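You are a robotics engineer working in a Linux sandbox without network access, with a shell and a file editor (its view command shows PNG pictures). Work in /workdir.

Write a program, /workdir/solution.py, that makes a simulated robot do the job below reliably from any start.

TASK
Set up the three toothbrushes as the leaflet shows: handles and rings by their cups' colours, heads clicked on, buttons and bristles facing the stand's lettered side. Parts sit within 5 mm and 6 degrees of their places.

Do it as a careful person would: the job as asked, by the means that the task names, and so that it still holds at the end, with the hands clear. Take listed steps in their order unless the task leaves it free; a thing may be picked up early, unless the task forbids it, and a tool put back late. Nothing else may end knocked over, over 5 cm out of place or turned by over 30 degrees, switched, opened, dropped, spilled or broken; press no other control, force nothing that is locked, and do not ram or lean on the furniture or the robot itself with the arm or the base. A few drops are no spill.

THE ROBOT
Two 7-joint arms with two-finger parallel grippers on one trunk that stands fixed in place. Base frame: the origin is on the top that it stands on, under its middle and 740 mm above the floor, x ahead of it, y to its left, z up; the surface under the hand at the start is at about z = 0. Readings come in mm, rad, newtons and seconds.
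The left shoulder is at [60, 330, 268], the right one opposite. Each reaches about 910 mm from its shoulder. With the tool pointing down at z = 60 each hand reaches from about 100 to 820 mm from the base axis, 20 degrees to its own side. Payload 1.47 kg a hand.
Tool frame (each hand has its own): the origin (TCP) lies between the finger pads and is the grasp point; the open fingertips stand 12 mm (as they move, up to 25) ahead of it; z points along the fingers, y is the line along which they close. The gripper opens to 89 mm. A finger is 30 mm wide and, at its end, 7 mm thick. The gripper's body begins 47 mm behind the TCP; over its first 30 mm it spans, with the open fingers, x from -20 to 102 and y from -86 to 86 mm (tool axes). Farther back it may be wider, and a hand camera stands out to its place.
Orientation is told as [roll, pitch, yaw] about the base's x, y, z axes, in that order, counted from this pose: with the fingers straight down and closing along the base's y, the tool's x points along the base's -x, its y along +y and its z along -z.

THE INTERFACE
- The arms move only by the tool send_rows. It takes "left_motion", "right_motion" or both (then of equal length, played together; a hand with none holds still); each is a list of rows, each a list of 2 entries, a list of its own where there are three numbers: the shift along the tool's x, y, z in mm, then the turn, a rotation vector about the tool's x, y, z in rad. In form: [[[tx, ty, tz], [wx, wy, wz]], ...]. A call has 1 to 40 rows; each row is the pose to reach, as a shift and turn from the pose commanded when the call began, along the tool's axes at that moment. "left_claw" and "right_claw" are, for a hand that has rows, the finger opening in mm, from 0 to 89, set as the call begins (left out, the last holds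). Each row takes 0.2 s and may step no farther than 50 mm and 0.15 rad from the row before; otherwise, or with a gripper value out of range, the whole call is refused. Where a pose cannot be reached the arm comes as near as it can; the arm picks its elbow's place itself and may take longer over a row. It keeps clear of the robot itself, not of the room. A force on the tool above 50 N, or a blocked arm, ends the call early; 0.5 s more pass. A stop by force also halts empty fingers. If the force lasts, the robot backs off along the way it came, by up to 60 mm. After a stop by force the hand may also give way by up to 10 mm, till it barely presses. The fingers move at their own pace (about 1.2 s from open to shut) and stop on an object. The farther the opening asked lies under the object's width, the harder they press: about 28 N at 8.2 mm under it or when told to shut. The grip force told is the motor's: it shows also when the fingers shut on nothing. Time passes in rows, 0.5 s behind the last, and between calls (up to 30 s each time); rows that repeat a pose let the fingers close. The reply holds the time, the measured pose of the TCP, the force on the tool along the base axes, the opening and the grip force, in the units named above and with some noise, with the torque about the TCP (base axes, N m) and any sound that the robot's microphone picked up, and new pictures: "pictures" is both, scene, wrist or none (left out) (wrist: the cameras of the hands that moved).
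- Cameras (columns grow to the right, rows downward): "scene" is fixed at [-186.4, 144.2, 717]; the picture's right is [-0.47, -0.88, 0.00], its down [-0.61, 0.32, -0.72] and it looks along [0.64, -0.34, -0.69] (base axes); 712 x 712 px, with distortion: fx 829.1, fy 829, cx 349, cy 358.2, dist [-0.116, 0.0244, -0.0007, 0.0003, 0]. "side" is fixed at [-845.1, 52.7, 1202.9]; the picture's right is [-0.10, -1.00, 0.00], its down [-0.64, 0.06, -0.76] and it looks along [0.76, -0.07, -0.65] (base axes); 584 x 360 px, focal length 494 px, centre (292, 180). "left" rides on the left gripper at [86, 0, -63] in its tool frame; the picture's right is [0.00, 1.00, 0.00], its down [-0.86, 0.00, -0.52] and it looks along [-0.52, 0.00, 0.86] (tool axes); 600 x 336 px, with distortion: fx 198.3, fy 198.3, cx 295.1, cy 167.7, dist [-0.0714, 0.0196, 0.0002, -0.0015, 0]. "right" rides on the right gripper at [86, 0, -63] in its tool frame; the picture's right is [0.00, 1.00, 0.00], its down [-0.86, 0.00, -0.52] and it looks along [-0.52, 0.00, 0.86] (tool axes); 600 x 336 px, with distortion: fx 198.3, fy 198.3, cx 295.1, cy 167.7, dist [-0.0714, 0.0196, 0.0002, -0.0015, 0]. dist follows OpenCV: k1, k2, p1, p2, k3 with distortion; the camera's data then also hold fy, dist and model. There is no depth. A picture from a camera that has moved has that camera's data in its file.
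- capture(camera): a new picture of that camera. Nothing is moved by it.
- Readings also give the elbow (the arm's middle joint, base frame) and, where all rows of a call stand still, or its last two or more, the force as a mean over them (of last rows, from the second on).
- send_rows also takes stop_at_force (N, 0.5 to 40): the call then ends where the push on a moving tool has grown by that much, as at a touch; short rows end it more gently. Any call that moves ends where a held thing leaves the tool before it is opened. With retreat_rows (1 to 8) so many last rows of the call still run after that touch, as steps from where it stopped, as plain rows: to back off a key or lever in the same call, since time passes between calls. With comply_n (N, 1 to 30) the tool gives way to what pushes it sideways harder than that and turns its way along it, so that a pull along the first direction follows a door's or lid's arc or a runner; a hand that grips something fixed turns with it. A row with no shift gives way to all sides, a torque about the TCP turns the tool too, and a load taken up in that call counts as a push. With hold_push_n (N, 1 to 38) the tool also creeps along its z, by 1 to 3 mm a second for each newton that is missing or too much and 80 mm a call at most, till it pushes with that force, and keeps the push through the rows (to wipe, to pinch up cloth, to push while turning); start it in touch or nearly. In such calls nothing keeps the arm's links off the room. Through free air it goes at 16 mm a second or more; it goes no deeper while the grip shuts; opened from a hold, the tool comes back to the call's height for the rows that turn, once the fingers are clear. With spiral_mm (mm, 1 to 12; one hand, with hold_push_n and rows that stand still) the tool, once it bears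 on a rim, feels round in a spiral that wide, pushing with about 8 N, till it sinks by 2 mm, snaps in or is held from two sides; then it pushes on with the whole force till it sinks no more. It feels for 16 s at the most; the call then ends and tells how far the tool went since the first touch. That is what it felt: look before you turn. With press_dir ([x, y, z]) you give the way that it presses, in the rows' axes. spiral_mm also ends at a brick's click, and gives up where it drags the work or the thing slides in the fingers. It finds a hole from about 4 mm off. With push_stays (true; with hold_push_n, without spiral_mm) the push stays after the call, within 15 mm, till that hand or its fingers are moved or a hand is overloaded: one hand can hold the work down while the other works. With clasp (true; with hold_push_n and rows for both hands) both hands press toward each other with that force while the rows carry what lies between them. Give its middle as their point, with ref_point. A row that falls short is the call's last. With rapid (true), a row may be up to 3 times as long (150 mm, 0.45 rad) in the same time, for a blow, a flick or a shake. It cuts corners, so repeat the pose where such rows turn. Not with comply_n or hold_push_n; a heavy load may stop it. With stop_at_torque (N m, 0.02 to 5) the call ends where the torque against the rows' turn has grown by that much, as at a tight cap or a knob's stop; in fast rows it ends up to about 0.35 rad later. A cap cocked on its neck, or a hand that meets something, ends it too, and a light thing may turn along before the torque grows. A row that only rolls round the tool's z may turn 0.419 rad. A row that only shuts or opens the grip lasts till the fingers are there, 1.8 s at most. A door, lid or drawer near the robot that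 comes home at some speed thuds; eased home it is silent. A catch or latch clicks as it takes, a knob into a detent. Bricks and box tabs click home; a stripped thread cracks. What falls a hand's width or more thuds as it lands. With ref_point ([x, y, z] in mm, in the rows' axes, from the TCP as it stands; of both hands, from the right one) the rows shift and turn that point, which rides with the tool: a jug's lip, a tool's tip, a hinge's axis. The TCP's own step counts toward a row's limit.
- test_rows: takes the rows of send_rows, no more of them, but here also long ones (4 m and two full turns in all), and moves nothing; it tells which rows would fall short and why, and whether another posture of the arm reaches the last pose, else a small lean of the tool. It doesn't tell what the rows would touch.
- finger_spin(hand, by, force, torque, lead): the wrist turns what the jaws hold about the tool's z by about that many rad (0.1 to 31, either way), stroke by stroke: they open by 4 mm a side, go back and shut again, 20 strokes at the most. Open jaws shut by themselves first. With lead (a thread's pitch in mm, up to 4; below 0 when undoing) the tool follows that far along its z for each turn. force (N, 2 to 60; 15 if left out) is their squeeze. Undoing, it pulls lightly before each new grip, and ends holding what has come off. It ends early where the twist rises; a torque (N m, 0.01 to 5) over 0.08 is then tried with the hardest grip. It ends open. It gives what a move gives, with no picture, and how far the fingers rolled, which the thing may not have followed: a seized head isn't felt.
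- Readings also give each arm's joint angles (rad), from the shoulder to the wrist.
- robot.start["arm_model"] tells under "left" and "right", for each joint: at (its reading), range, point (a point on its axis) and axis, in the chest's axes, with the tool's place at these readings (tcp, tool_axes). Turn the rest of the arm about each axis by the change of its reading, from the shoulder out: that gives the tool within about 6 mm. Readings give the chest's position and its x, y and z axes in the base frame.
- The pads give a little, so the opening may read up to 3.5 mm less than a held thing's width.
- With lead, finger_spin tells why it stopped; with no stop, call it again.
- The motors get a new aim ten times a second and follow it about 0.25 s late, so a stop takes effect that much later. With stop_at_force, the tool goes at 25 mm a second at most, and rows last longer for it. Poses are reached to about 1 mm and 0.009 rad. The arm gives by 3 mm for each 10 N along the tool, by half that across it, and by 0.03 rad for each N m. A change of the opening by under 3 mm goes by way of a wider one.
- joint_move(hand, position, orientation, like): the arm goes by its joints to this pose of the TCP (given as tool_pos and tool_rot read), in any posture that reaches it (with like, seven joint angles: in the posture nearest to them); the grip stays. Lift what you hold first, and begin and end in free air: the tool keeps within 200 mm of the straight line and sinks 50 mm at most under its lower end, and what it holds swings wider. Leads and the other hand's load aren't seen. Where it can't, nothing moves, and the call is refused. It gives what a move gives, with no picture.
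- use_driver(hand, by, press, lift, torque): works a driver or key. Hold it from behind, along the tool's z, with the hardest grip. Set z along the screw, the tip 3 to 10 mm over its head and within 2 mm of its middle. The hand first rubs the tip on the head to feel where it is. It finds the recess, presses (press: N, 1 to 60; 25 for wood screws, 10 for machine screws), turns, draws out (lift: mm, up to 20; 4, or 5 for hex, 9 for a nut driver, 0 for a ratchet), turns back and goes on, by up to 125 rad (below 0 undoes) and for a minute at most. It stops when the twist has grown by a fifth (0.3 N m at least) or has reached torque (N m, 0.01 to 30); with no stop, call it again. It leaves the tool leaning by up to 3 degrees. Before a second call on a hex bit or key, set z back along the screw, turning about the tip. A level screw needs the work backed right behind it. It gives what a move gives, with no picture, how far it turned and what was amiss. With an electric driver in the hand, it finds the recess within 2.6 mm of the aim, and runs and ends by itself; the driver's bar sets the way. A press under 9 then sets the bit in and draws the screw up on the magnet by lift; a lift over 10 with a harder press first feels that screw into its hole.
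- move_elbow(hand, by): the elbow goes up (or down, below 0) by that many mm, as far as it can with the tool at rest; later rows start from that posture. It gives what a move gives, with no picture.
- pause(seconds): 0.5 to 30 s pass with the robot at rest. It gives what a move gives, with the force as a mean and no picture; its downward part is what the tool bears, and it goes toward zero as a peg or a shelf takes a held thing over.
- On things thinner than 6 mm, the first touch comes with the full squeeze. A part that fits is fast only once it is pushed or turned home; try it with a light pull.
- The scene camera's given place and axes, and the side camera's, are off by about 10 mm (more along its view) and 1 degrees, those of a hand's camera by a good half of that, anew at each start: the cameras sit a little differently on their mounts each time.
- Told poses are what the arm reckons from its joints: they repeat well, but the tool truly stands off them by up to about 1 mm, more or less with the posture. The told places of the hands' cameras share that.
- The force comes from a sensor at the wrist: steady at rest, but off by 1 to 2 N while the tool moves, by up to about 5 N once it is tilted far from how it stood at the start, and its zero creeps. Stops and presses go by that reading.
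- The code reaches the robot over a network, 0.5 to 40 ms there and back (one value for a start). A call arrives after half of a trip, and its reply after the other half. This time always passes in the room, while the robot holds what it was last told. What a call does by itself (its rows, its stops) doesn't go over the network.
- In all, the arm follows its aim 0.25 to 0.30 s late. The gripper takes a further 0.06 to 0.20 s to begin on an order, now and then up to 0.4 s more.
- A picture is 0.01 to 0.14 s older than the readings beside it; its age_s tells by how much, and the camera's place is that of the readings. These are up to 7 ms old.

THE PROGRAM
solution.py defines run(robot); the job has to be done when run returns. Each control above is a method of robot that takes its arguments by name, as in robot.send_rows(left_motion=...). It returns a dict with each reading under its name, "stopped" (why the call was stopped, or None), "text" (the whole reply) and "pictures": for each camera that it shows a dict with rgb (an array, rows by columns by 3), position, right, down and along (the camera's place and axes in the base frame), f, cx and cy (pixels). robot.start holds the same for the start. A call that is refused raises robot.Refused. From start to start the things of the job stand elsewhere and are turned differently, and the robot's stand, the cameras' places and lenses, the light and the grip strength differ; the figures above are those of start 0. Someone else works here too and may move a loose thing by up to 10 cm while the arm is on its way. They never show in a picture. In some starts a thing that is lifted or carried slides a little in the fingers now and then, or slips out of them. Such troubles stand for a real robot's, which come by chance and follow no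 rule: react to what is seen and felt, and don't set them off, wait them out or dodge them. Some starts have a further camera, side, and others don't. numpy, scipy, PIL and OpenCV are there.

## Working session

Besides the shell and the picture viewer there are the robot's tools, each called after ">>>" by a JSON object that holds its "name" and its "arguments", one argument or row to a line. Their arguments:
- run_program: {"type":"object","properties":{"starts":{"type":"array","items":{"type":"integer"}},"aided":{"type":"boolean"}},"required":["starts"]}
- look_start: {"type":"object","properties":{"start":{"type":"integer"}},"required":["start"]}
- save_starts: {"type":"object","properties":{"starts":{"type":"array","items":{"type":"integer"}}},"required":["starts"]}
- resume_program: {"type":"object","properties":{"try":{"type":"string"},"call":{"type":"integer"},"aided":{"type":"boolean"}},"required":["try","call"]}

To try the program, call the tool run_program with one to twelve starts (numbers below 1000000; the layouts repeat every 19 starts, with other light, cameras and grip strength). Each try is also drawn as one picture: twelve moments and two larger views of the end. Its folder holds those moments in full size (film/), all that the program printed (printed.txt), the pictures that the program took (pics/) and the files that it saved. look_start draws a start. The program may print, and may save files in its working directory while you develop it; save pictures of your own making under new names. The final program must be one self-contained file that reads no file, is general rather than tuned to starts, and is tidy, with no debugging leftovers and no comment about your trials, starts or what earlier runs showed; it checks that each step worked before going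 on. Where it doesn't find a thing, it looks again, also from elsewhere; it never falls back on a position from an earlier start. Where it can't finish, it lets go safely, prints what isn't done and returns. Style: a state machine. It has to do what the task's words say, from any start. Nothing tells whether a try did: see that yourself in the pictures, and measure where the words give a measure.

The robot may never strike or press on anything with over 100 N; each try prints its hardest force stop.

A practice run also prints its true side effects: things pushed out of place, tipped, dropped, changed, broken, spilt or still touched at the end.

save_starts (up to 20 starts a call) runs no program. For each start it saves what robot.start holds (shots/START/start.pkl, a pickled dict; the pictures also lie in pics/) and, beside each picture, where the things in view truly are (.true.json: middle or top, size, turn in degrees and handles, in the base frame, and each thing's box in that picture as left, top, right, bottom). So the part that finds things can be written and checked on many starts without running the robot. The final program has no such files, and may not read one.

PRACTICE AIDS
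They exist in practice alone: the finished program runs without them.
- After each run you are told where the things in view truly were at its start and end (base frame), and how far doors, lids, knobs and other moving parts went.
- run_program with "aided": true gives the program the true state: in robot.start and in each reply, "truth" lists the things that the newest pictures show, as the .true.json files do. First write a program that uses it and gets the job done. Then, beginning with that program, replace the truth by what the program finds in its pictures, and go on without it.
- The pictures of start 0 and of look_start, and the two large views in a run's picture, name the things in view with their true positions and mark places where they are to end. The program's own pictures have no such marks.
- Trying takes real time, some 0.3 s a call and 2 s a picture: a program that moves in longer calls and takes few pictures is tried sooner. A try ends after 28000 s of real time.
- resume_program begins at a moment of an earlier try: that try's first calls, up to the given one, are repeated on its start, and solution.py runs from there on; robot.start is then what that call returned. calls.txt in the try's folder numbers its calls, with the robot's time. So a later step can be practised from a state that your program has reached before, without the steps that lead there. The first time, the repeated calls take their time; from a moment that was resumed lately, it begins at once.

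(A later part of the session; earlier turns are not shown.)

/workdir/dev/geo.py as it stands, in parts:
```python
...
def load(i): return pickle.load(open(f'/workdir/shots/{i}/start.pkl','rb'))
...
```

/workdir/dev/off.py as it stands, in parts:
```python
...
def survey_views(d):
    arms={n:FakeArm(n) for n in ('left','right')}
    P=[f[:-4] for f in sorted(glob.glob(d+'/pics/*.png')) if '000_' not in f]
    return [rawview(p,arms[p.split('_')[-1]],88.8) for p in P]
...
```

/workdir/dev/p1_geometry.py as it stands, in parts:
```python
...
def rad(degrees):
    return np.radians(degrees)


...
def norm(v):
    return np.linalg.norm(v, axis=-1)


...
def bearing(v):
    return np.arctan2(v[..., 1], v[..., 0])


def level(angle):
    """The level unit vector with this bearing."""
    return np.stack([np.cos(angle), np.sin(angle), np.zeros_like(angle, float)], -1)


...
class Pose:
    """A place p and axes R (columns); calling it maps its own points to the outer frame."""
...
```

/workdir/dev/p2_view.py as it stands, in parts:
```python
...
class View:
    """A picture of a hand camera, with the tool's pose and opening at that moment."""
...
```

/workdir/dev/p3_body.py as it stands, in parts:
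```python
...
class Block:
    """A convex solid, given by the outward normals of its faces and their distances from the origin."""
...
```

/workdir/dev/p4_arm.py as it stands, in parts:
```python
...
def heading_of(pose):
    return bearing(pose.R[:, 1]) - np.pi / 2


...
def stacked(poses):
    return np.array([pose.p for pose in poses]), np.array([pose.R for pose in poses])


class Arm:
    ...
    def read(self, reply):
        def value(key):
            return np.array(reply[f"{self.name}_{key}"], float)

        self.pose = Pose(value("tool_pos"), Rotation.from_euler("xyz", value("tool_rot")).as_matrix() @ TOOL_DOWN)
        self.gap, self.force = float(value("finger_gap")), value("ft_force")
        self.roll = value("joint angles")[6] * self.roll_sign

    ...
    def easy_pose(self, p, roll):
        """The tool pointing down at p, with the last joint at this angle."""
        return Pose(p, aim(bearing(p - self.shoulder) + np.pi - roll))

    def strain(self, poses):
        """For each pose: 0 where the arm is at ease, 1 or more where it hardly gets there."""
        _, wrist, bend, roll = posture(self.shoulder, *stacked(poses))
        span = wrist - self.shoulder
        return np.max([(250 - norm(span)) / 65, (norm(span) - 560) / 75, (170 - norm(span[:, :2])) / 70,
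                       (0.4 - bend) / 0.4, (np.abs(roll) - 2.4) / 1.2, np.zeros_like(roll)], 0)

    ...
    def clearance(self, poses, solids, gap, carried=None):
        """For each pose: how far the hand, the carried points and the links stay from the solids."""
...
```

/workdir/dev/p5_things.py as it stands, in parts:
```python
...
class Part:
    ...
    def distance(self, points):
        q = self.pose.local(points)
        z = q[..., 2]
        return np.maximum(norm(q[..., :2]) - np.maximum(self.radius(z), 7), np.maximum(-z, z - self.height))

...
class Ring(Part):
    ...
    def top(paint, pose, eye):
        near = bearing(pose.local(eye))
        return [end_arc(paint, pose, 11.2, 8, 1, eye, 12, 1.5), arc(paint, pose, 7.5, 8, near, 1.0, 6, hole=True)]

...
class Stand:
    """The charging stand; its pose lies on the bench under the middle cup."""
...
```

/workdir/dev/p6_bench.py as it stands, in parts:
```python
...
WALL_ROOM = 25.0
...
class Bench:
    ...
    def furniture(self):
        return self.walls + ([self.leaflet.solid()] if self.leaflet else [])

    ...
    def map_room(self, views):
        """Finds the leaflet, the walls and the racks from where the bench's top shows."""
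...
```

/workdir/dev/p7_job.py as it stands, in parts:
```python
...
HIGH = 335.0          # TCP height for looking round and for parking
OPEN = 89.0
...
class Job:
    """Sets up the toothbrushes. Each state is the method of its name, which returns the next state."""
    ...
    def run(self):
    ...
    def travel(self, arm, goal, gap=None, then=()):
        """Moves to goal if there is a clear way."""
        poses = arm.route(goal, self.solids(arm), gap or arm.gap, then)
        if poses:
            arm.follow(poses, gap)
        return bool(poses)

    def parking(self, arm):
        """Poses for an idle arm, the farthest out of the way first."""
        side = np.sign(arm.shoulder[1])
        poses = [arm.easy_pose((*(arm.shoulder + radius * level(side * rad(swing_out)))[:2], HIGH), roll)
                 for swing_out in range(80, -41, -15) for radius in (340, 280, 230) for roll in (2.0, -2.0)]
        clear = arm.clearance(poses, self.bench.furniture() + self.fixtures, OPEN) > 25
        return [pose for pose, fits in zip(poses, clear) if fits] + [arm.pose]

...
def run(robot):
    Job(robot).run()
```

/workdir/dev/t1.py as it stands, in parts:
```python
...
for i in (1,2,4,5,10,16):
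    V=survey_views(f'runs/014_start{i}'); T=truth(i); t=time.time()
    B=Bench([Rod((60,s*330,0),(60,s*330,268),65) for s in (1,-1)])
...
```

```bash
cd /workdir; cat dev/p6_bench.py; cat dev/shim.py dev/off.py dev/build.py
```

```text
# ----------------------------------------------------------------------------
# What is known about the bench
# ----------------------------------------------------------------------------

CELL = 6.0
FLOOR = lattice(np.arange(-300, 1200, CELL), np.arange(-1080, 1080, CELL), (0,)).reshape(250, 360, 3)
WALL_ROOM = 25.0
# How far a pose may be off in x, y, z and about them: on a known support, anywhere, and in the fingers.
STANDING = (10, 10, 0.3, 0.012, 0.012, 0.2)
LYING = (6, 6, 6, 0.1, 0.1, 0.01)
IN_CUP = (0.7, 0.7, 0.3, 0.02, 0.02, 0.1)
ON_SHAFT = (1, 1, 1, 0.01, 0.01, 0.1)
GRIPPED = (1, 1, 0.7, 0.02, 0.02, 0.05)
SLIPPED = (6, 6, 6, 0.15, 0.15, 0.15)
AGREES = 0.55


def floor_map(views, paint):
    """For each cell of FLOOR: 1 if a view shows this paint there, -1 if they show others, 0 if unseen."""
    result = np.zeros(FLOOR.shape[:2], np.float32)
    for view in views:
        pixels = view.project(FLOOR)
        shown = (sample(view.open_area(), pixels) > 0.9) & (unit(FLOOR - view.camera.p)[..., 2] < -0.33)
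        result[shown & (result == 0)] = -1
        result[shown & (sample(view.paint(paint), pixels) > 0.5)] = 1
    return result


def patches(mask, least):
    """The x and y of the cells of each connected patch of at least this area."""
    count, labels = cv2.connectedComponents(cv2.morphologyEx(mask.astype(np.uint8), cv2.MORPH_OPEN, np.ones((3, 3))))
    cells = [FLOOR[labels == label][:, :2].astype(np.float32) for label in range(1, count)]
    return [patch for patch in cells if len(patch) * CELL ** 2 >= least]


def measure(part, guess, views, spread, faced, pivot=0.0):
    """The part's pose fitted to the views, and how well the worst of them agrees."""
    x = fit(lambda x, view: part.outline(guess.nudged(x, pivot), view.camera.p, faced), views, spread)
    pose = guess.nudged(x, pivot)
    return pose, min(agreement(view, part.outline(pose, view.camera.p, faced)) for view in views)


class Bench:
    def __init__(self, columns):
        self.columns = columns
        self.stand, self.leaflet, self.top, self.walls, self.racks = Stand(), None, None, [], []
        self.handles = {colour: Handle(colour) for colour in COLOURS}
        self.rings = {colour: Ring(colour) for colour in COLOURS}
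        self.heads = {colour: Head(colour) for colour in COLOURS}
        self.parts = [*self.handles.values(), *self.rings.values(), *self.heads.values()]

    def furniture(self):
        return self.walls + ([self.leaflet.solid()] if self.leaflet else [])

    def solids(self, but=()):
        solids = [Block([UP], [-4])] + self.furniture() + self.racks
        if self.stand.pose and self.stand not in but:
            solids += self.stand.solids()
        return solids + [part for part in self.parts if part.pose and part not in but]

    def open_places(self, eye):
        """A test for places that can hold a part and can be seen from the eye."""
        leaflet = self.leaflet.solid()

        def allowed(places):
            free = (self.top.distance(places) < -10) & (leaflet.distance(places * (1, 1, 0)) > 4)
            for column in self.columns:
                free &= column.distance(places) > 8
            for share in np.linspace(0, 0.9, 12):
                free[free] = leaflet.distance(places[free] + share * (eye - places[free])) > 4
            return free

        return allowed

    def map_room(self, views):
        """Finds the leaflet, the walls and the racks from where the bench's top shows."""
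        top = floor_map(views, "bench")
        self.find_leaflet(top, views)
        if not self.leaflet:
            return
        behind = self.leaflet.pose(lattice((-Leaflet.HALF, Leaflet.HALF), (0, Leaflet.DEPTH), (0,)))
        rim = cv2.convexHull(np.concatenate(patches(top > 0, 20000) + [behind[:, :2].astype(np.float32)]))
        corners = np.pad(cv2.approxPolyDP(rim, CELL, True)[:, 0], ((0, 0), (0, 1)))
        outward = unit(np.cross(np.roll(corners, -1, 0) - corners, UP))
        self.top = Block(outward, np.sum(outward * corners, 1))
        # Only the side that the leaflet faces is taken to be open; any other edge may have a wall.
        self.walls = [Block([-normal], [WALL_ROOM - offset]) for normal, offset in zip(outward, self.top.offsets)
                      if normal @ self.leaflet.pose.R[:, 1] > -0.35]
        wood = (floor_map(views, "wood") > 0) & (top <= 0)
        self.racks = []
        for patch in patches(cv2.morphologyEx(wood.astype(np.uint8), cv2.MORPH_CLOSE, np.ones((3, 3))), 3500):
            middle, size, degrees = cv2.minAreaRect(patch)
            if self.top.distance(np.array([*middle, 0])) < -20:
                half = np.array(size) / 2
                self.racks.append(block(upright((*middle, 0), rad(degrees)), (*-half, 0), (*half, 24)))

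    def find_leaflet(self, top, views):
        """The leaflet's foot is a straight edge of its width, with bench before it and at both ends."""
        offsets = lattice(np.arange(-45, 46), np.arange(-45, 46), (0,)).reshape(91, 91, 3) * CELL
        best = 0.55, None
        for yaw in rad(np.arange(0, 360, 3)):
            x, y, _ = np.moveaxis(upright((0, 0, 0), yaw).local(offsets), -1, 0)
            under = (np.abs(x) < Leaflet.HALF - 10) & (y > 3) & (y < 60)
            before = (np.abs(x) < Leaflet.HALF) & (y < -3) & (y > -30)
            beside = (np.abs(np.abs(x) - Leaflet.HALF - 25) < 18) & (y > -10) & (y < 40)
            pattern = 0.3 * before / before.sum() + 0.3 * beside / beside.sum() - 0.4 * under / under.sum()
            scores = cv2.filter2D(top, -1, pattern.astype(np.float32), borderType=cv2.BORDER_CONSTANT)
            if scores.max() > best[0]:
                best = scores.max(), upright(FLOOR.reshape(-1, 3)[np.argmax(scores)], yaw)
        if best[1]:
            self.leaflet = Leaflet(best[1])
            x = fit(lambda x, _: self.leaflet.outline(best[1].nudged(x)), views, (10, 10, 0.01, 1e-4, 1e-4, 0.03))
            self.leaflet.pose = best[1].nudged(x)

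    def find_stand(self, views):
        score, pose, order = max((self.stand.search(view, self.open_places(view.camera.p)) for view in views),
                                 key=lambda found: found[0])
        if score > 0.4:
            self.stand.order = order
            self.move_stand(pose)
        return score > 0.4

    def move_stand(self, pose):
        for part in self.parts:
            if part.done:
                part.pose = pose @ self.stand.pose.inverse() @ part.pose
        self.stand.pose = pose

    def track_stand(self, view):
        """Measures the stand anew, searching for it if it has been moved."""
        for _ in range(2):
            guess = self.stand.pose
            x = fit(lambda x, _: self.stand.outline(guess.nudged(x), view.camera.p), [view],
                    (5, 5, 0.01, 1e-4, 1e-4, 0.03))
            if agreement(view, self.stand.outline(guess.nudged(x), view.camera.p)) > AGREES:
                self.move_stand(upright(guess.nudged(x).p * (1, 1, 0), guess.nudged(x).yaw))
                return True
            if not self.find_stand([view]):
                break
        return False

    def calibrate(self, arm, views):
        """Finds how the hand camera truly sits from views of the stand's rims from several sides."""
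        arm.mount = Pose()
        seen = [self.stand.search(view, self.open_places(view.camera.p))[1] for view in views]
        if None in seen:
            return False
        terms = np.vstack([np.hstack([np.eye(2), -view.camera.R[:2]]) for view in views])
        rough = np.linalg.lstsq(terms, np.concatenate([pose.p[:2] for pose in seen]), rcond=1e-3)[0]
        yaw = bearing(sum(pose.R[:, 0] for pose in seen))

        def stand_pose(x):
            arm.mount = Pose(rough[2:]).nudged(x)
            return upright((*rough[:2] + x[6:8], 0), yaw + x[8])

        x = fit(lambda x, view: self.stand.outline(stand_pose(x), view.camera.p), views,
                (5, 5, 5, 0.01, 0.01, 0.01, 10, 10, 0.05), (8, 6, 4, 3, 2))
        pose = stand_pose(x)
        arm.calibrated = all(agreement(view, self.stand.outline(pose, view.camera.p)) > 0.75 for view in views)
        if arm.calibrated:
            self.move_stand(pose)
        return arm.calibrated

    def support(self, part, p):
        """The height at which the part's foot rests at this place."""
        low = p * (1, 1, 0) + 4 * UP
        if self.stand.pose and self.stand.solids()[0].distance(low) < 0:
            return Handle.SEAT
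        return part.RACKED if any(rack.distance(low) < 0 for rack in self.racks) else 0.0

    def candidates(self, part, view, lying):
        """Poses of the part that the picture suggests, but for those that something known explains."""
        allowed = self.open_places(view.camera.p)
        if lying:
            poses = part.guesses(view, allowed, None)
        else:
            poses = [pose for foot in {0.0, Handle.SEAT, part.RACKED} for pose in part.guesses(view, allowed, foot)
                     if abs(self.support(part, pose.p) - foot) < 1]
        others = [other for other in self.parts if other.pose and other is not part]
        return [pose for pose in poses
                if all(other.distance(pose((0, 0, part.height / 2))) > 5 for other in others)]

    def find(self, part, views):
        """Sets the part's pose to the candidate that the views together bear out best."""
        part.pose, part.faced = None, False
        for lying in (False, True):
            poses = [pose for view in views for pose in self.candidates(part, view, lying)]
            if not poses:
                continue
            p, R = stacked(poses)
            scores = np.array([part.likeness(view, p, R[..., 2]) for view in views])
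            support = np.nansum(np.clip(scores, 0, 1) ** 2, 0) / (np.isfinite(scores).sum(0) + 0.5)
            if support.max() > 0.2:
                pose = poses[np.argmax(support)]
                part.pose = pose if lying else upright(pose.p, bearing(pose.p) - np.pi / 2)
                return True
        return False

    def sight(self, part, view):
        """Measures a loose part in a near view, searching the view if it isn't where it was."""
        def guesses():
            yield part.pose, part.faced
            for lying in (False, True):
                yield from ((pose, False) for pose in self.candidates(part, view, lying))

        for guess, faced in guesses():
            standing = guess.tilt < rad(40)
            pose, agrees = measure(part, guess, [view], STANDING if standing else LYING, False)
            if agrees < AGREES or part.likeness(view, pose.p[None], pose.axis[None])[0] < 0.35:
                continue
            part.pose, part.faced = pose, faced and norm(pose.p - guess.p) < 8
            if standing:
                self.face(part, view)
            return True
        return False

    @staticmethod
    def face(part, view):
        """Measures which way an upright part faces, if its front shows."""
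        guess = part.turned_to_mark(part.pose, view) if part.MARK is not None else None
        if guess:
            pose, _ = measure(part, guess, [view], STANDING, True)
            if agreement(view, part.front(pose, view.camera.p)) > AGREES:
                part.pose, part.faced = pose, True
                return True
        return False

    def seat(self, part):
        """The pose that the part has in the finished toothbrush."""
        cup = self.stand.cup(part.colour)
        if isinstance(part, Handle):
            return cup.shifted(Handle.SEAT * UP)
        return upright(self.handles[part.colour].pose((0, 0, part.SEAT - Handle.SEAT)), cup.yaw)
# ---- development instrumentation (never in the final file) ----
import pickle, time, copy
np.set_printoptions(precision=1,suppress=True,linewidth=200)
LOG=[]; G={'truth':None,'t0':time.time(),'n':0,'sim':0}
_send=Arm.send
def send(self,poses,gap=None,pressing=False,**o):
    rb=self.robot
    if not hasattr(rb,'_sr'):
        rb._sr=rb.send_rows
        def sr(**k):
            r=rb._sr(**k); G['sim']=r['time']; G['rep']=r
            if r.get('truth') and r.get('pictures'): G['truth']=r['truth']
            x=[l[:120] for l in r['text'].split('\n') if l.startswith('heard') or 'out of reach' in l or ('stopped' in l and 'as was asked' not in l)]
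            if x: print('      !',r['time'],*x)
            return r
        rb.send_rows=sr
    return _send(self,poses,gap,pressing,**o)
Arm.send=send
_look=Arm.look
def look(self):
    v=_look(self); J=G['job']; b=J.bench; G['n']+=1; v.k=len(LOG)
    LOG.append(dict(arm=self.name,tool=(v.tool.p,v.tool.R),gap=v.gap,mount=(self.mount.p,self.mount.R),cal=self.calibrated,truth=G['truth'],time=G['sim'],
        part=J.part.name if J.part else None,state=G.get('state'),grip=(self.grip.p,self.grip.R) if self.load else None,
        parts={p.name:(p.pose.p,p.pose.R) for p in b.parts if p.pose},stand=(b.stand.pose.p,b.stand.pose.R,b.stand.order) if b.stand.pose else None))
    return v
Arm.look=look
def terr(part,pose):
    if not G['truth'] or pose is None: return ''
    kind=type(part).__name__.lower()
    c=pose((0,-1.45 if kind=='head' else 0,part.height/2))
    T=[t for t in G['truth'] if kind in t['name'] and (kind=='head' or part.colour in t['name'])]
    if not T: return '(not in truth)'
    t=min(T,key=lambda t:norm(c-t['centre']))
    return f"err {c-t['centre']}"+(f" yaw {np.degrees(wrap(pose.yaw-rad(t['yaw']))):.1f}" if kind!='ring' else '')+f" tilt {np.degrees(pose.tilt):.1f}/{t['tilt']}"
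_measure=measure
def measure(part,guess,views,spread,faced,pivot=0.0):
    p,a=_measure(part,guess,views,spread,faced,pivot)
    nm=[k for k,v in globals().items() if v is spread][0]
    print(f"    #{views[-1].k} {part.name[:16]} {nm}{'+' if faced else ''} a={a:.2f} d={p.p-guess.p} {terr(part,p)}")
    return p,a
def wrapstate(n):
    f=getattr(Job,n)
    def g(self):
        G['state']=n; print(f"[{G['sim']:.0f}s/{time.time()-G['t0']:.0f}] {n} {self.part.name if self.part and n!='choose' else ''}") if n!='choose' else None
        r=f(self)
        if n=='calibrate':
            for a in self.arms: print('    mount',a.name,a.mount.p,np.degrees(rotation_vector(a.mount.R)).round(2))
            s=self.bench.stand; print('    stand',s.pose((0,-6,0)),np.degrees(s.pose.yaw).round(1),s.order)
            print('    parts',*[(p.pose.p.round().astype(int).tolist() if p.pose else None) for p in self.bench.parts])
        return r
    setattr(Job,n,g)
for _s in State:
    if _s is not State.END: wrapstate(_s.name.lower())
_ho=Job.hover_over
def ho(self,part):
    r=_ho(self,part); print('    hover',self.arm.name,np.degrees(r),'roll',round(self.arm.roll,2)); return r
Job.hover_over=ho
_ph=Job.push_home
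def ph(self,goal):
    r=_ph(self,goal); print('    push',r,self.arm.pose.p-goal.p,'F',self.arm.force,'gap',self.arm.gap); return r
Job.push_home=ph
_re=Arm.reaches
def re_(self,poses):
    r=_re(self,poses)
    if not r: print('    unreachable',self.name,poses[-1].p,np.degrees(heading_of(poses[-1])).round())
    return r
Arm.reaches=re_
def run(robot):
    J=G['job']=Job(robot)
    try: J.run()
    finally:
        pickle.dump(LOG,open('log.pkl','wb')); print('.'*1500); print('pictures',G['n'],'troubles',J.troubles,'done',sum(p.done for p in J.bench.parts))
import sys, json, glob, pickle, os
from PIL import Image
_here=os.path.dirname(__file__)
for _f in sorted(glob.glob(_here+'/p[0-9]_*.py')): exec(open(_f).read(),globals())
if 'finger_boxes' not in globals(): exec(open(_here+'/tmp_fing.py').read(),globals())
NOM=Pose([86,0,-63.2],np.column_stack([[0,1,0],[-.8559,0,-.5171],[-.5171,0,.8559]]))
class FakeArm:
    def __init__(s,name='x'): s.mount=Pose(); s.calibrated=False; s.balance=np.ones(3); s.name=name
def rawview(path,arm,gap):
    c=json.load(open(path+'.json')); c['rgb']=cv2.imread(path+'.png')[:,:,::-1].copy()
    arm.pose=Pose(c['position'],np.column_stack([c[k] for k in ('right','down','along')]))@NOM.inverse(); arm.gap=gap
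    v=View(c,arm); v.path=path; return v
def draw(view,edges,scale=4,pad=12,box=None,reach=2):
    px=view.project(np.concatenate([e.points for e in edges])) if edges else np.zeros((0,2))
    if box is None:
        ok=(px>0).all(1)&(px<np.array([600,336])).all(1); q=px[ok] if ok.any() else np.array([[300,168.]])
        lo=np.maximum(q.min(0)-pad,0).astype(int); hi=np.minimum(q.max(0)+pad,np.array([600,336])).astype(int)
    else: lo=np.array(box[:2]); hi=np.array(box[2:])
    im=cv2.resize(np.clip(view.rgb[lo[1]:hi[1],lo[0]:hi[0]],0,255).astype(np.uint8),None,fx=scale,fy=scale,interpolation=cv2.INTER_CUBIC)
    if edges:
        t,n,w=find_edges(view,edges,reach)
        for p,q,ww in zip(px,t,w):
            good=ww>0 and norm(p-q)<.9
            cv2.circle(im,tuple(np.round(((p-lo+.5)*scale-.5)*4).astype(int)),5,(0,255,0) if good else ((0,0,255) if np.isnan(ww) else (255,0,0)),-1,cv2.LINE_AA,2)
    return im
def sheet(ims,out='/tmp/a.png',W=1900):
    x=y=h=0; pos=[]
    for im in ims:
        if x+im.shape[1]>W and x>0: x=0; y+=h+2; h=0
        pos.append((x,y)); x+=im.shape[1]+2; h=max(h,im.shape[0])
    M=Image.new('RGB',(min(W,max(p[0]+i.shape[1] for p,i in zip(pos,ims))),y+h))
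    for im,p in zip(ims,pos): M.paste(Image.fromarray(im),p)
    M.save(out)
np.set_printoptions(precision=2,suppress=True,linewidth=170)

def survey_views(d):
    arms={n:FakeArm(n) for n in ('left','right')}
    P=[f[:-4] for f in sorted(glob.glob(d+'/pics/*.png')) if '000_' not in f]
    return [rawview(p,arms[p.split('_')[-1]],88.8) for p in P]
def truth(i):
    T={}
    for f in glob.glob(f'/workdir/shots/{i%19}/pics/*.true.json'):
        for t in json.load(open(f))['things']: T[(t['name'],tuple(t['centre']))]=t
    return list(T.values())
import glob,sys
parts=sorted(glob.glob('/workdir/dev/p[0-9]_*.py'))
if len(sys.argv)>2: parts=parts[:int(sys.argv[2])]
s=''.join(open(f).read() for f in parts)
if len(sys.argv)>1 and sys.argv[1]!='-': s+='\n\n'+open(sys.argv[1]).read()
open('/workdir/solution.py','w').write(s); print(len(s.split('\n')),'lines')
```

```bash
cd /workdir; cat dev/p7_job.py
```

```text
# ----------------------------------------------------------------------------
# The job
# ----------------------------------------------------------------------------

HIGH = 335.0          # TCP height for looking round and for parking
OPEN = 89.0
HOVER = 65.0          # from a grasp up to where the hand looks at the part
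LIFT = 45.0
ABOVE_SEAT = 14.0     # from where a part enters its seat up to where the hand looks at both
MOST_TRIES, MOST_TROUBLES = 7, 25


class State(Enum):
    SURVEY = auto()
    CALIBRATE = auto()
    CHOOSE = auto()
    SEARCH = auto()
    PICK = auto()
    PLACE = auto()
    INSPECT = auto()
    RECOVER = auto()
    FINISH = auto()
    END = auto()


def apart(a, b):
    """The distance between two poses, and the angle between them."""
    return norm(a.p - b.p), norm(rotation_vector(a.R.T @ b.R))


class Job:
    """Sets up the toothbrushes. Each state is the method of its name, which returns the next state."""

    def __init__(self, robot):
        self.robot = robot
        self.arms = [Arm(robot, "left"), Arm(robot, "right")]
        mast = Rod((-30, 0, 0), (-60, 0, 600), 55)
        self.fixtures = [mast] + [Rod(picture["position"], np.subtract(picture["position"], 60 * np.array(picture["along"])), 50)
                                  for name, picture in robot.start["pictures"].items() if name in ("scene", "side")]
        self.bench = Bench([arm.column() for arm in self.arms] + [mast])
        self.views = []
        self.part = None
        self.setting_down = False
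        self.troubles = 0

    def run(self):
        state = State.SURVEY
        while state is not State.END:
            try:
                state = getattr(self, state.name.lower())()
            except Trouble as trouble:
                print(f"{state.name.lower()}{f' ({self.part.name})' if self.part else ''}: {trouble}")
                self.troubles += 1
                state = State.RECOVER if self.troubles < MOST_TROUBLES else State.FINISH

    # Getting about

    def other(self, arm):
        return self.arms[arm is self.arms[0]]

    def solids(self, arm, but=(), parked=False):
        """All that the arm keeps clear of; with parked, the other arm counts as out of the way."""
        other = self.other(arm)
        pose = self.parking(other)[0] if parked else other.pose
        return self.bench.solids(but) + self.fixtures + other.solids(pose)

    def travel(self, arm, goal, gap=None, then=()):
        """Moves to goal if there is a clear way."""
        poses = arm.route(goal, self.solids(arm), gap or arm.gap, then)
        if poses:
            arm.follow(poses, gap)
        return bool(poses)

    def parking(self, arm):
        """Poses for an idle arm, the farthest out of the way first."""
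        side = np.sign(arm.shoulder[1])
        poses = [arm.easy_pose((*(arm.shoulder + radius * level(side * rad(swing_out)))[:2], HIGH), roll)
                 for swing_out in range(80, -41, -15) for radius in (340, 280, 230) for roll in (2.0, -2.0)]
        clear = arm.clearance(poses, self.bench.furniture() + self.fixtures, OPEN) > 25
        return [pose for pose, fits in zip(poses, clear) if fits] + [arm.pose]

    def park(self, arm):
        poses = self.parking(arm)
        if min(norm(arm.pose.p - pose.p) for pose in poses[:2]) > 20:
            any(self.travel(arm, pose) for pose in poses[:-1:3])

    def use(self, arm):
        self.park(self.other(arm))
        self.arm = arm

    def look_round(self, arm, place, heights):
        """Views in three directions from above the place."""
        views = []
        for roll in np.copysign(1, arm.roll) * np.array([2.0, 0.0, -2.0]):
            if any(self.travel(arm, arm.easy_pose((*place[:2], z), roll), OPEN) for z in heights):
                views.append(arm.look())
        return views

    # States

    def survey(self):
        for _ in range(2):
            for arm in self.arms:
                self.views += self.look_round(arm, arm.pose.p, [HIGH])
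            self.bench.map_room(self.views)
            if self.bench.leaflet and self.bench.find_stand(self.views):
                return State.CALIBRATE
        raise Trouble("the leaflet and the stand aren't both in sight")

    def calibrate(self):
        for arm in self.arms:
            if not arm.calibrated:
                self.use(arm)
                views = self.look_round(arm, self.bench.stand.pose.p, (215, 255, 295, HIGH))
                if len(views) < 2 or not self.bench.calibrate(arm, views):
                    self.bench.find_stand(views[-1:] or self.views)
                    raise Trouble(f"the {arm.name} camera's views of the stand don't agree")
                self.views += views
                self.bench.stand.face_lettering(views)
        self.bench.map_room(self.views)
        for part in self.bench.parts:
            self.bench.find(part, self.views)
        return State.CHOOSE

    def choose(self):
        """The next part in the leaflet's order: all handles, all rings, all heads."""
        given_up = set()
        for part in self.bench.parts:
            if part.done or part.colour in given_up:
                continue
            if part.tries >= MOST_TRIES:
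                given_up.add(part.colour)
                continue
            self.part = part
            part.tries += 1
            return State.PICK if part.pose else State.SEARCH
        return State.FINISH

    def search(self):
        """Looks for the part from above where the hand is, then from above other places of the bench."""
        spots = lattice((250, 480), (0, -300, 300, -560, 560), (0,))
        for spot in [self.arm.pose.p, *spots[self.bench.top.distance(spots) < -100]]:
            self.use(self.arm if spot is self.arm.pose.p else min(self.arms, key=lambda arm: abs(norm(spot - arm.shoulder) - 480)))
            views = self.look_round(self.arm, spot, (290, HIGH))
            if views and self.bench.find(self.part, views):
                return State.PICK
        self.part.tries += 2
        raise Trouble("not found")

    def targets(self, part):
        """The poses that the part may be brought to."""
        spins = rad(np.arange(0, 360, 20))
        if not self.setting_down:
            seat = self.bench.seat(part)
            return [seat.spun(spin) for spin in spins] if isinstance(part, Ring) else [seat]
        spots = lattice(np.arange(150, 650, 50), np.arange(-450, 451, 50), (4,))
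        room = np.min([-self.bench.top.distance(spots)] + [solid.distance(spots) for solid in
                      self.bench.solids([part])[1:] + self.bench.columns], 0)
        order = np.argsort(norm(spots - (320, 0, 0)) - 4 * np.minimum(room, 130))
        return [upright(spot * (1, 1, 0), spin) for spot in spots[order[:4]] for spin in spins[::2]]

    def costs(self, arm, poses, solids, gap):
        """How awkward each tool pose is; inf for those out of reach or too near to something."""
        strain, room = arm.strain(poses), arm.clearance(poses, solids, gap)
        return np.where((strain < 1.05) & (room > 2), strain ** 2 + np.maximum(15 - room, 0) / 15, np.inf)

    def placings(self, arm, part, grip, solids):
        """Cost and tool pose for each target of the part when it is held so, the best first."""
        poses = [target @ grip.inverse() for target in self.targets(part)]
        costs = self.costs(arm, poses, solids, part.OPENING)
        costs += [abs(wrap(heading_of(pose) - self.bench.stand.pose.yaw - np.pi / 2)) / 10 for pose in poses]
        return [(costs[k], poses[k]) for k in np.argsort(costs) if np.isfinite(costs[k])]

    def holds(self, part):
        """Arm, offset and lean of the grasps from which the part can be put in place, the best first."""
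        grasps = part.grasps()
        poses = [part.grasp(offset, lean) for offset, lean, _ in grasps]
        options = []
        for arm in self.arms:
            solids = self.solids(arm, [part, self.bench.handles[part.colour]], parked=True)
            costs = self.costs(arm, poses, self.solids(arm, [part], parked=True), part.OPENING)
            costs += [cost + 0.15 * (arm is not self.arm) for _, _, cost in grasps]
            for k in np.argsort(costs)[:12]:
                placings = np.isfinite(costs[k]) and self.placings(arm, part, poses[k].inverse() @ part.pose, solids)
                if placings:
                    options.append((costs[k] + placings[0][0], arm, *grasps[k][:2]))
        return [option[1:] for option in sorted(options, key=lambda option: option[0])]

    def hover_over(self, part):
        """Brings a hand above the part; returns the offset and lean of its grasp."""
        for arm, offset, lean in self.holds(part):
            self.use(arm)
            grasp = part.grasp(offset, lean)
            if self.travel(arm, grasp.shifted(HOVER * UP), part.OPENING, [grasp]):
                return offset, lean
        raise Trouble("no hand can get at it")

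    def pick(self):
        part = self.part
        for _ in range(6):
            self.setting_down = part.lying
            hold = self.hover_over(part)
            arm, expected = self.arm, part.grasp(*hold)
            if not self.bench.sight(part, arm.look()):
                part.pose = None
                return State.SEARCH
            if part.MARK is not None and not part.lying and not part.faced:
                part.pose = upright(part.pose.p, heading_of(arm.pose) + rad(25))
                continue
            if isinstance(part, Ring) and not part.lying:
                part.pose = upright(part.pose.p, heading_of(expected) - np.pi / 2 - hold[0])
            grasp = part.grasp(*hold)
            shift, angle = apart(grasp, expected)
            if shift < 10 and angle < rad(12) and part.lying == self.setting_down:
                break
        else:
            raise Trouble("it can't be measured")
        arm.glide(grasp.shifted(HOVER * UP), 10)
        if arm.touch(grasp, 5) and arm.pose.p[2] > grasp.p[2] + 3:
            raise Trouble("the fingers met something on the way down")
        arm.set_gap(0)
        if not 4 < arm.gap < 2 * part.girth + 4:
            raise Trouble("the fingers didn't close on it")
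        arm.take(part)
        arm.glide(arm.command.shifted(LIFT * UP), 12)
        return State.PLACE

    def check_grip(self, view):
        """Measures how the part sits in the fingers."""
        arm, part = self.arm, self.part
        guess = view.tool @ arm.grip
        pivot = guess.local(view.tool.p)[2]
        for spread in (GRIPPED, SLIPPED):
            pose, agrees = measure(part, guess, [view], spread, part.faced, pivot)
            if agrees > AGREES:
                arm.grip = view.tool.inverse() @ pose
                return True
        return False

    def track_seat(self, view):
        """Measures the stand, and the handle that a ring or a head goes on."""
        bench = self.bench
        if not bench.track_stand(view):
            raise Trouble("the stand isn't in sight")
        if not isinstance(self.part, Handle):
            handle = bench.handles[self.part.colour]
            pose, agrees = measure(handle, handle.pose, [view], IN_CUP, True)
            if agrees < AGREES:
                raise Trouble("its handle isn't in the cup")
            handle.pose = pose

    def place(self):
        arm, part = self.arm, self.part
        rise = (ABOVE_SEAT + (0 if self.setting_down else part.ENTRY)) * UP
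        for _ in range(5):
            solids = self.solids(arm, [self.bench.handles[part.colour]])
            goal = next((pose for _, pose in self.placings(arm, part, arm.grip, solids)[:6]
                         if self.travel(arm, pose.shifted(rise), then=[pose])), None)
            if goal is None:
                raise Trouble("there is no way to its place")
            view, expected = arm.look(), goal @ arm.grip
            self.check_grip(view)
            if not self.setting_down:
                self.track_seat(view)
            target = min(self.targets(part), key=lambda target: np.dot(apart(target, expected), (1, 100)))
            shift, angle = apart(target @ arm.grip.inverse(), goal)
            if shift > 10 or angle > rad(10):
                continue
            goal = target @ arm.grip.inverse()
            arm.glide(goal.shifted(rise), 8)
            if self.push_home(goal):
                arm.release(target)
                return State.INSPECT
            arm.glide(goal.shifted(rise), 8)
        raise Trouble("it doesn't go into its place")

    def push_home(self, goal):
        """Lowers the part till it bears, and clicks a head on; true if it went all the way."""
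        arm = self.arm
        clicks = isinstance(self.part, Head) and not self.setting_down
        if not clicks:
            arm.touch(goal.shifted(-6 * UP), 4)
            return arm.pose.p[2] < goal.p[2] + 3
        arm.touch(goal.shifted(6 * UP), 7)
        if arm.pose.p[2] > goal.p[2] + 12:
            return False
        for depth in (8, 13):
            reply = arm.send(stretch(arm.command, goal.shifted(-depth * UP), 1.5), pressing=True, stop_at_force=26)
            if "snap" in reply["text"]:
                return True
        return False

    def inspect(self):
        arm, part, bench = self.arm, self.part, self.bench
        arm.glide(arm.command.shifted(HOVER * UP), 15)
        view = arm.look()
        if self.setting_down:
            part.faced = False
            return State.CHOOSE
        if isinstance(part, Handle):
            bench.stand.filled.add(part.colour)
        if isinstance(part, Ring):
            bench.handles[part.colour].ringed = True
        bench.track_stand(view)
        part.done = True
        handle = bench.handles[part.colour]
        handle.pose, a = measure(handle, handle.pose, [view], IN_CUP, True)
        print("   handle", round(a, 2), round(agreement(view, handle.crown(handle.pose, view.camera.p)), 2), np.degrees(wrap(handle.pose.yaw - bench.stand.pose.yaw)).round(1))
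        if isinstance(part, Head):
            part.pose, a = measure(part, bench.seat(part), [view], ON_SHAFT, True)
            print("   head", round(a, 2), np.degrees(wrap(part.pose.yaw - bench.stand.pose.yaw)).round(1))
        return State.CHOOSE

    def recover(self):
        arm = self.arm
        if arm.load and arm.gap > 4:
            self.setting_down = True
            return State.PLACE
        if arm.load:
            arm.load = None
            self.robot.pause(seconds=3)
        else:
            arm.set_gap(max(arm.gap, 45))
        arm.glide(Pose((*arm.pose.p[:2], min(arm.pose.p[2] + HOVER, CEILING)), arm.command.R), 15)
        if not self.bench.stand.pose:
            return State.SURVEY
        return State.CHOOSE if all(arm.calibrated for arm in self.arms) else State.CALIBRATE

    def finish(self):
        try:
            self.park(self.arm)
        except Trouble as trouble:
            print(f"finish: {trouble}")
        missing = [part.name for part in self.bench.parts if not part.done]
        print(f"Not done: {', '.join(missing)}." if missing else "The three toothbrushes are set up.")
        return State.END


def run(robot):
    Job(robot).run()
```

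```bash
cd /workdir; grep -v '^\.\.\.\.' runs/015_start0/printed.txt | uniq | head -20; cut -c1-200 runs/015_start0/calls.txt | head -60; ls runs/015_start0 runs/015_start0/film
```

```text
[0s/0] survey 
[25s/32] calibrate 
    unreachable right [ 435.8 -118.4  335. ] -265.0
calibrate: the right camera's views of the stand don't agree
[47s/57] recover 
[51s/59] calibrate 
    unreachable right [ 437.8 -111.5  335. ] -265.0
    unreachable right [ 437.8 -111.5  335. ] -150.0
    unreachable right [ 437.8 -111.5  335. ] -35.0
calibrate: the right camera's views of the stand don't agree
[51s/65] recover 
[54s/67] calibrate 
    unreachable right [ 437.8 -111.5  335. ] -265.0
    unreachable right [ 437.8 -111.5  335. ] -150.0
    unreachable right [ 437.8 -111.5  335. ] -35.0
calibrate: the right camera's views of the stand don't agree
[54s/73] recover 
[56s/75] calibrate 
    unreachable right [ 437.8 -111.5  335. ] -265.0
    unreachable right [ 437.8 -111.5  335. ] -150.0
1 0.1 s test_rows
2 1.8 s send_rows
3 2.6 s send_rows
4 2.6 s test_rows
5 6.5 s send_rows
6 7.3 s send_rows
7 7.3 s test_rows
8 11.3 s send_rows
9 12.1 s send_rows
10 12.1 s test_rows
11 14.6 s send_rows
12 15.4 s send_rows
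13 15.4 s test_rows
14 19.4 s send_rows
15 20.2 s send_rows
16 20.2 s test_rows
17 24.1 s send_rows
18 24.9 s send_rows
19 26.4 s test_rows
20 33.4 s send_rows
21 35.6 s send_rows
22 35.6 s test_rows
23 37.7 s send_rows
24 38.5 s send_rows
25 38.5 s test_rows
26 42.1 s send_rows
27 42.8 s send_rows
28 42.9 s test_rows
29 46.4 s send_rows
30 47.2 s send_rows
31 47.8 s test_rows
32 47.8 s test_rows
33 49.6 s send_rows
34 50.6 s send_rows
35 50.7 s test_rows
36 50.7 s test_rows
37 50.7 s test_rows
38 50.9 s test_rows
39 51.1 s test_rows
40 52.6 s send_rows
41 53.5 s send_rows
42 53.6 s test_rows
43 53.7 s test_rows
44 53.7 s test_rows
45 53.8 s test_rows
46 54.1 s test_rows
47 55.5 s send_rows
48 56.5 s send_rows
49 56.6 s test_rows
50 56.6 s test_rows
51 56.6 s test_rows
52 56.8 s test_rows
53 57.0 s test_rows
54 58.5 s send_rows
55 59.5 s send_rows
56 59.6 s test_rows
57 59.6 s test_rows
58 59.6 s test_rows
59 59.8 s test_rows
60 60.1 s test_rows
runs/015_start0:
calls.txt
film
film.png
log.pkl
pics
printed.txt
solution.py

runs/015_start0/film:
00_0s.png
01_12s.png
02_25s.png
03_33s.png
04_46s.png
05_59s.png
06_70s.png
07_82s.png
08_94s.png
09_100s.png
10_112s.png
11_120s.png
```

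View /workdir/runs/015_start0/film.png

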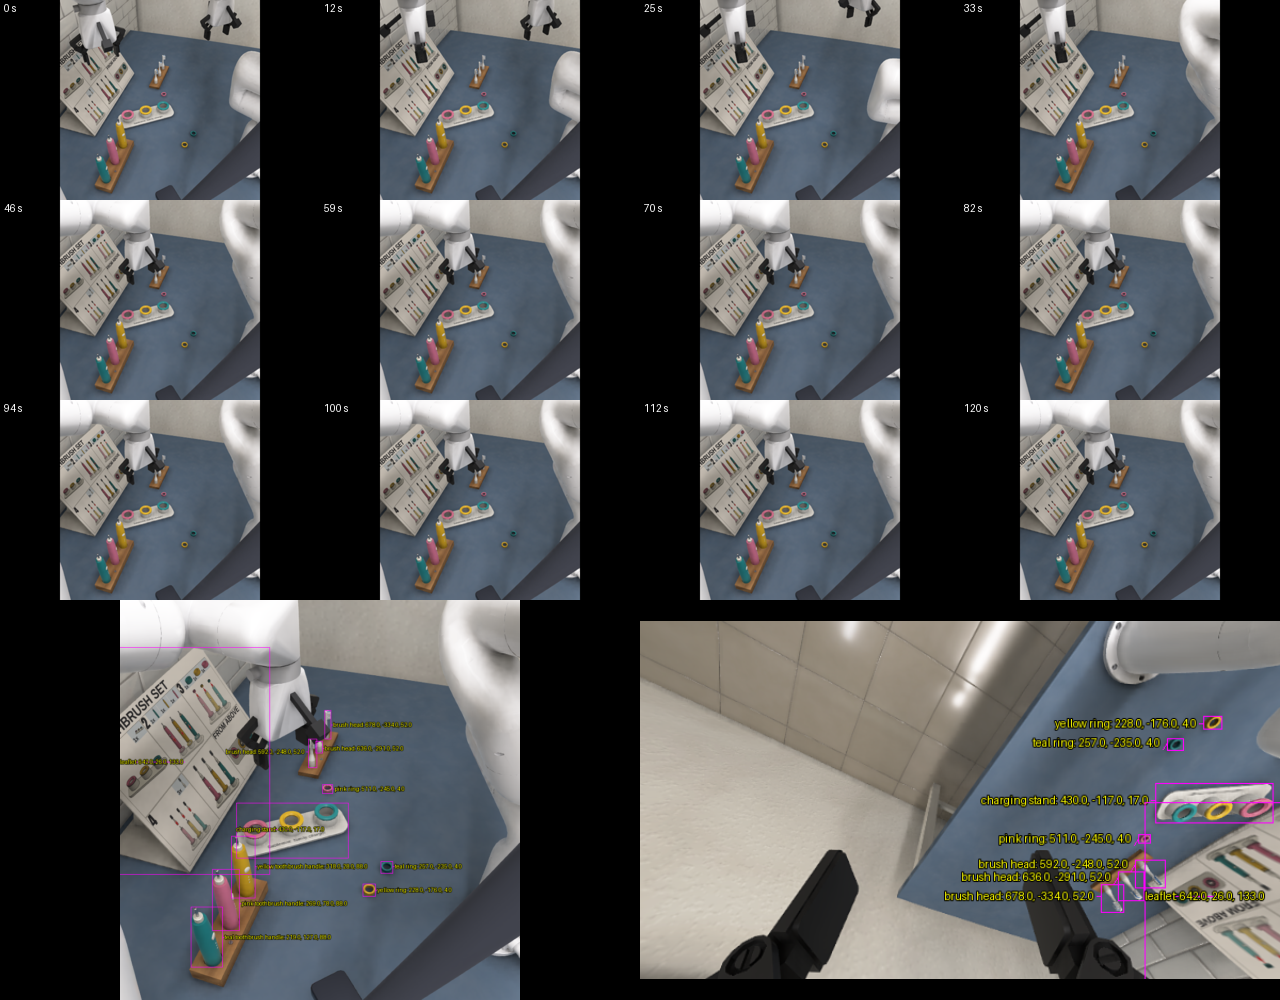

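```bash
cd /workdir; cat >> dev/off.py <<'EOF'

class FakeRobot:
    class Refused(Exception): pass
    def __init__(s,i): s.start=pickle.load(open(f'/workdir/shots/{i%19}/start.pkl','rb'))
    def test_rows(s,**k): return {'text':'every row is in reach'}
def load_run(d):
    """Job + views of a shim run."""
    i=int(d.rstrip('/').split('start')[-1]); J=Job(FakeRobot(i)); L=pickle.load(open(d+'/log.pkl','rb'))
    P=[f[:-4] for f in sorted(glob.glob(d+'/pics/*.png')) if not os.path.basename(f).startswith('000_')]
    arms={a.name:a for a in J.arms}; V=[]
    for p,l in zip(P,L):
        a=arms[l['arm']]; c=json.load(open(p+'.json')); c['rgb']=cv2.imread(p+'.png')[:,:,::-1].copy()
        a.pose=a.command=Pose(*l['tool']); a.gap=l['gap']; a.mount=Pose(*l['mount']); a.calibrated=l['cal']
        v=View(c,a); v.log=l; v.path=p; v.k=len(V); V.append(v)
    return J,V
def restore(J,v):
    l=v.log; b=J.bench
    if l['stand']: b.stand.pose=Pose(*l['stand'][:2]); b.stand.order=l['stand'][2]
    for p in b.parts: p.pose=Pose(*l['parts'][p.name]) if p.name in l['parts'] else None
EOF
cat > dev/t2.py <<'EOF'
exec(open('/workdir/dev/off.py').read().replace("os.path.dirname(__file__)","'/workdir/dev'"))
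J,V=load_run('runs/015_start0'); b=J.bench
b.map_room(V[:6]); restore(J,V[-1])
print(len(V),b.leaflet.pose.p,np.degrees(b.leaflet.pose.yaw))
for w in b.walls: print('wall',w.normals,w.offsets)
a=J.arms[0]; print(a.shoulder,a.pose.p)
for p in J.parking(a)[:12]: print(p.p,np.degrees(heading_of(p)).round(), a.strain([p]))
side=1
for s in range(80,-41,-15):
    ps=[a.easy_pose((*(a.shoulder + radius * level(side * rad(s)))[:2], HIGH), roll) for radius in (340,280,230) for roll in (2,-2)]
    print(s,a.clearance(ps,b.furniture()+J.fixtures,OPEN),a.strain(ps))
EOF
python3 dev/t2.py
```

```text
9 [584.88 -39.6   -0.  ] -44.838219205364446
wall [[-0.99 -0.12  0.  ]] [-1099.5]
wall [[-0.71 -0.7   0.  ]] [-568.07]
wall [[-0. -1.  0.]] [-599.]
wall [[ 0.57 -0.82 -0.  ]] [-371.93]
wall [[ 0.7  -0.71 -0.  ]] [-293.46]
wall [[ 0.78 -0.62 -0.  ]] [-287.97]
wall [[-0.67  0.74 -0.  ]] [-1077.71]
wall [[-0.72  0.7  -0.  ]] [-1093.57]
[ 60.2 329.9 268.1] [ 437.3 -111.1  215.4]
[ 437.3 -111.1  215.4] 16.0 [0.]
80 [-166.03 -191.15 -123.38 -148.5   -87.84 -113.53] [0.   0.   0.   0.   0.23 0.23]
65 [-112.48 -124.63  -56.68  -86.92  -31.45  -69.39] [0.   0.   0.   0.   0.23 0.23]
50 [-130.42 -125.97  -70.66  -66.21  -20.87  -22.92] [0.   0.   0.   0.   0.23 0.23]
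35 [-119.51 -127.93  -60.39  -68.81  -11.13  -19.54] [0.   0.   0.   0.   0.23 0.23]
20 [ -85.18 -101.32  -30.73  -46.86  -32.39  -32.39] [0.   0.   0.   0.   0.23 0.23]
5 [-30.3  -53.96 -45.8  -45.8  -73.88 -73.88] [0.   0.   0.   0.   0.23 0.23]
-10 [ -24.77  -24.77  -71.31  -71.31 -107.26 -107.26] [0.   0.   0.   0.   0.23 0.23]
-25 [ -35.32  -35.32  -88.87  -88.87 -130.24 -130.24] [0.   0.   0.   0.   0.23 0.23]
-40 [ -40.38  -40.38  -97.3   -97.3  -141.26 -141.26] [0.   0.   0.   0.   0.23 0.23]
```

```bash
cd /workdir; python3 - <<'EOF'
import re
p='dev/p6_bench.py'; s=open(p).read()
old=s[s.index("        # Only the side that the leaflet faces is taken"):s.index("        wood = (floor_map")]
new='''        # There is a wall behind the leaflet and there may be one at either end; the side it faces is open.
        edges = [(Block([-normal], [WALL_ROOM - offset]), normal @ self.leaflet.pose.R[:, 1])
                 for normal, offset in zip(outward, self.top.offsets)]
        self.walls = [edge for edge, behind in edges if behind > 0.6]
        self.ends = [edge for edge, behind in edges if behind > -0.35]
'''
s=s.replace(old,new)
s=s.replace("self.stand, self.leaflet, self.top, self.walls, self.racks = Stand(), None, None, [], []","self.stand, self.leaflet, self.top = Stand(), None, None\n        self.walls, self.ends, self.racks = [], [], []")
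open(p,'w').write(s)
p='dev/p7_job.py'; s=open(p).read()
s=s.replace('''        clear = arm.clearance(poses, self.bench.furniture() + self.fixtures, OPEN) > 25
''','''        clear = arm.clearance(poses, self.bench.furniture() + self.fixtures, OPEN) > 20
        for end in self.bench.ends:
            clear &= end.distance(stacked(poses)[0]) > 90
''')
s=s.replace("for radius in (340, 280, 230) for roll in (2.0, -2.0)]","for radius in (330, 270, 220) for roll in (2.0, -2.0, 0.0)]")
s=s.replace('''        if min(norm(arm.pose.p - pose.p) for pose in poses[:2]) > 20:
            any(self.travel(arm, pose) for pose in poses[:-1:3])
''','''        if norm(arm.pose.p - poses[0].p) > 20:
            any(self.travel(arm, pose) for pose in poses[:12])
''')
open(p,'w').write(s)
EOF
cat > dev/t2.py <<'EOF'
exec(open('/workdir/dev/off.py').read().replace("os.path.dirname(__file__)","'/workdir/dev'"))
import time
for i in (1,2,4,5,10,16):
    J=Job(FakeRobot(i)); b=J.bench; V=survey_views(f'runs/014_start{i}'); b.map_room(V)
    print(i,b.leaflet.pose.p,np.degrees(b.leaflet.pose.yaw).round(),[ (np.degrees(bearing(-w.normals[0])).round(),-w.offsets[0].round()) for w in b.walls])
    for a in J.arms:
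        t=time.time(); P=J.parking(a); print('   ',a.name,len(P),[(p.p[:2].round().tolist(),np.degrees(heading_of(p)).round()) for p in P[:3]],round(time.time()-t,2))
EOF
python3 dev/t2.py | sed 's/np.float..//g'
```

```text
1 [527.29 -86.2   -0.  ] -91.0 [((-9.0), (849.0)), ((0.0), (752.0))]
    left 49 [([240.0, 456.0], (-260.0)), ([240.0, 456.0], (-30.0)), ([240.0, 456.0], (-145.0))] 0.02
    right 82 [([118.0, -655.0], (-15.0)), ([118.0, -655.0], (-145.0)), ([118.0, -655.0], (-260.0))] 0.02
2 [ 563.25 -118.01   -0.  ] -41.0 [((0.0), (1127.0)), ((37.0), (640.0)), ((43.0), (560.0)), ((46.0), (550.0)), ((54.0), (567.0)), ((93.0), (532.0))]
    left 23 [([279.0, 349.0], (70.0)), ([326.0, 283.0], (55.0)), ([326.0, 283.0], (-75.0))] 0.02
    right 82 [([117.0, -655.0], (-15.0)), ([117.0, -655.0], (-145.0)), ([117.0, -655.0], (-260.0))] 0.02
4 [571.6  108.26  -0.  ] -93.0 [((-18.0), (844.0)), ((-3.0), (752.0)), ((49.0), (1145.0))]
    left 82 [([117.0, 655.0], (-215.0)), ([117.0, 655.0], (15.0)), ([117.0, 655.0], (-100.0))] 0.02
    right 40 [([267.0, -405.0], (45.0)), ([267.0, -405.0], (-85.0)), ([267.0, -405.0], (-200.0))] 0.02
5 [462.07 -41.72  -0.  ] -38.0 [((0.0), (995.0)), ((45.0), (508.0)), ((49.0), (520.0))]
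    left 22 [([277.0, 292.0], (55.0)), ([277.0, 292.0], (-75.0)), ([277.0, 292.0], (-190.0))] 0.02
    right 82 [([118.0, -655.0], (-15.0)), ([118.0, -655.0], (-145.0)), ([118.0, -655.0], (-260.0))] 0.01
10 [414.33 -28.21   0.  ] -41.0 [((0.0), (1037.0)), ((32.0), (704.0)), ((44.0), (529.0)), ((75.0), (592.0))]
    left 23 [([326.0, 283.0], (55.0)), ([277.0, 292.0], (55.0)), ([277.0, 292.0], (-75.0))] 0.02
    right 82 [([117.0, -655.0], (-15.0)), ([117.0, -655.0], (-145.0)), ([117.0, -655.0], (-260.0))] 0.02
16 [541.29  40.49  -0.  ] -84.0 [((1.0), (780.0)), ((34.0), (1105.0))]
    left 82 [([117.0, 655.0], (-215.0)), ([117.0, 655.0], (15.0)), ([117.0, 655.0], (-100.0))] 0.02
    right 37 [([389.0, -359.0], (60.0)), ([389.0, -359.0], (-70.0)), ([389.0, -359.0], (-185.0))] 0.01
```

```bash
cd /workdir; sed -i 's/^MOST_TRIES, MOST_TROUBLES = 7, 25/MOST_TRIES, MOST_TROUBLES = 7, 6/' dev/p7_job.py; python3 dev/build.py dev/shim.py
```

```text
1513 lines
```

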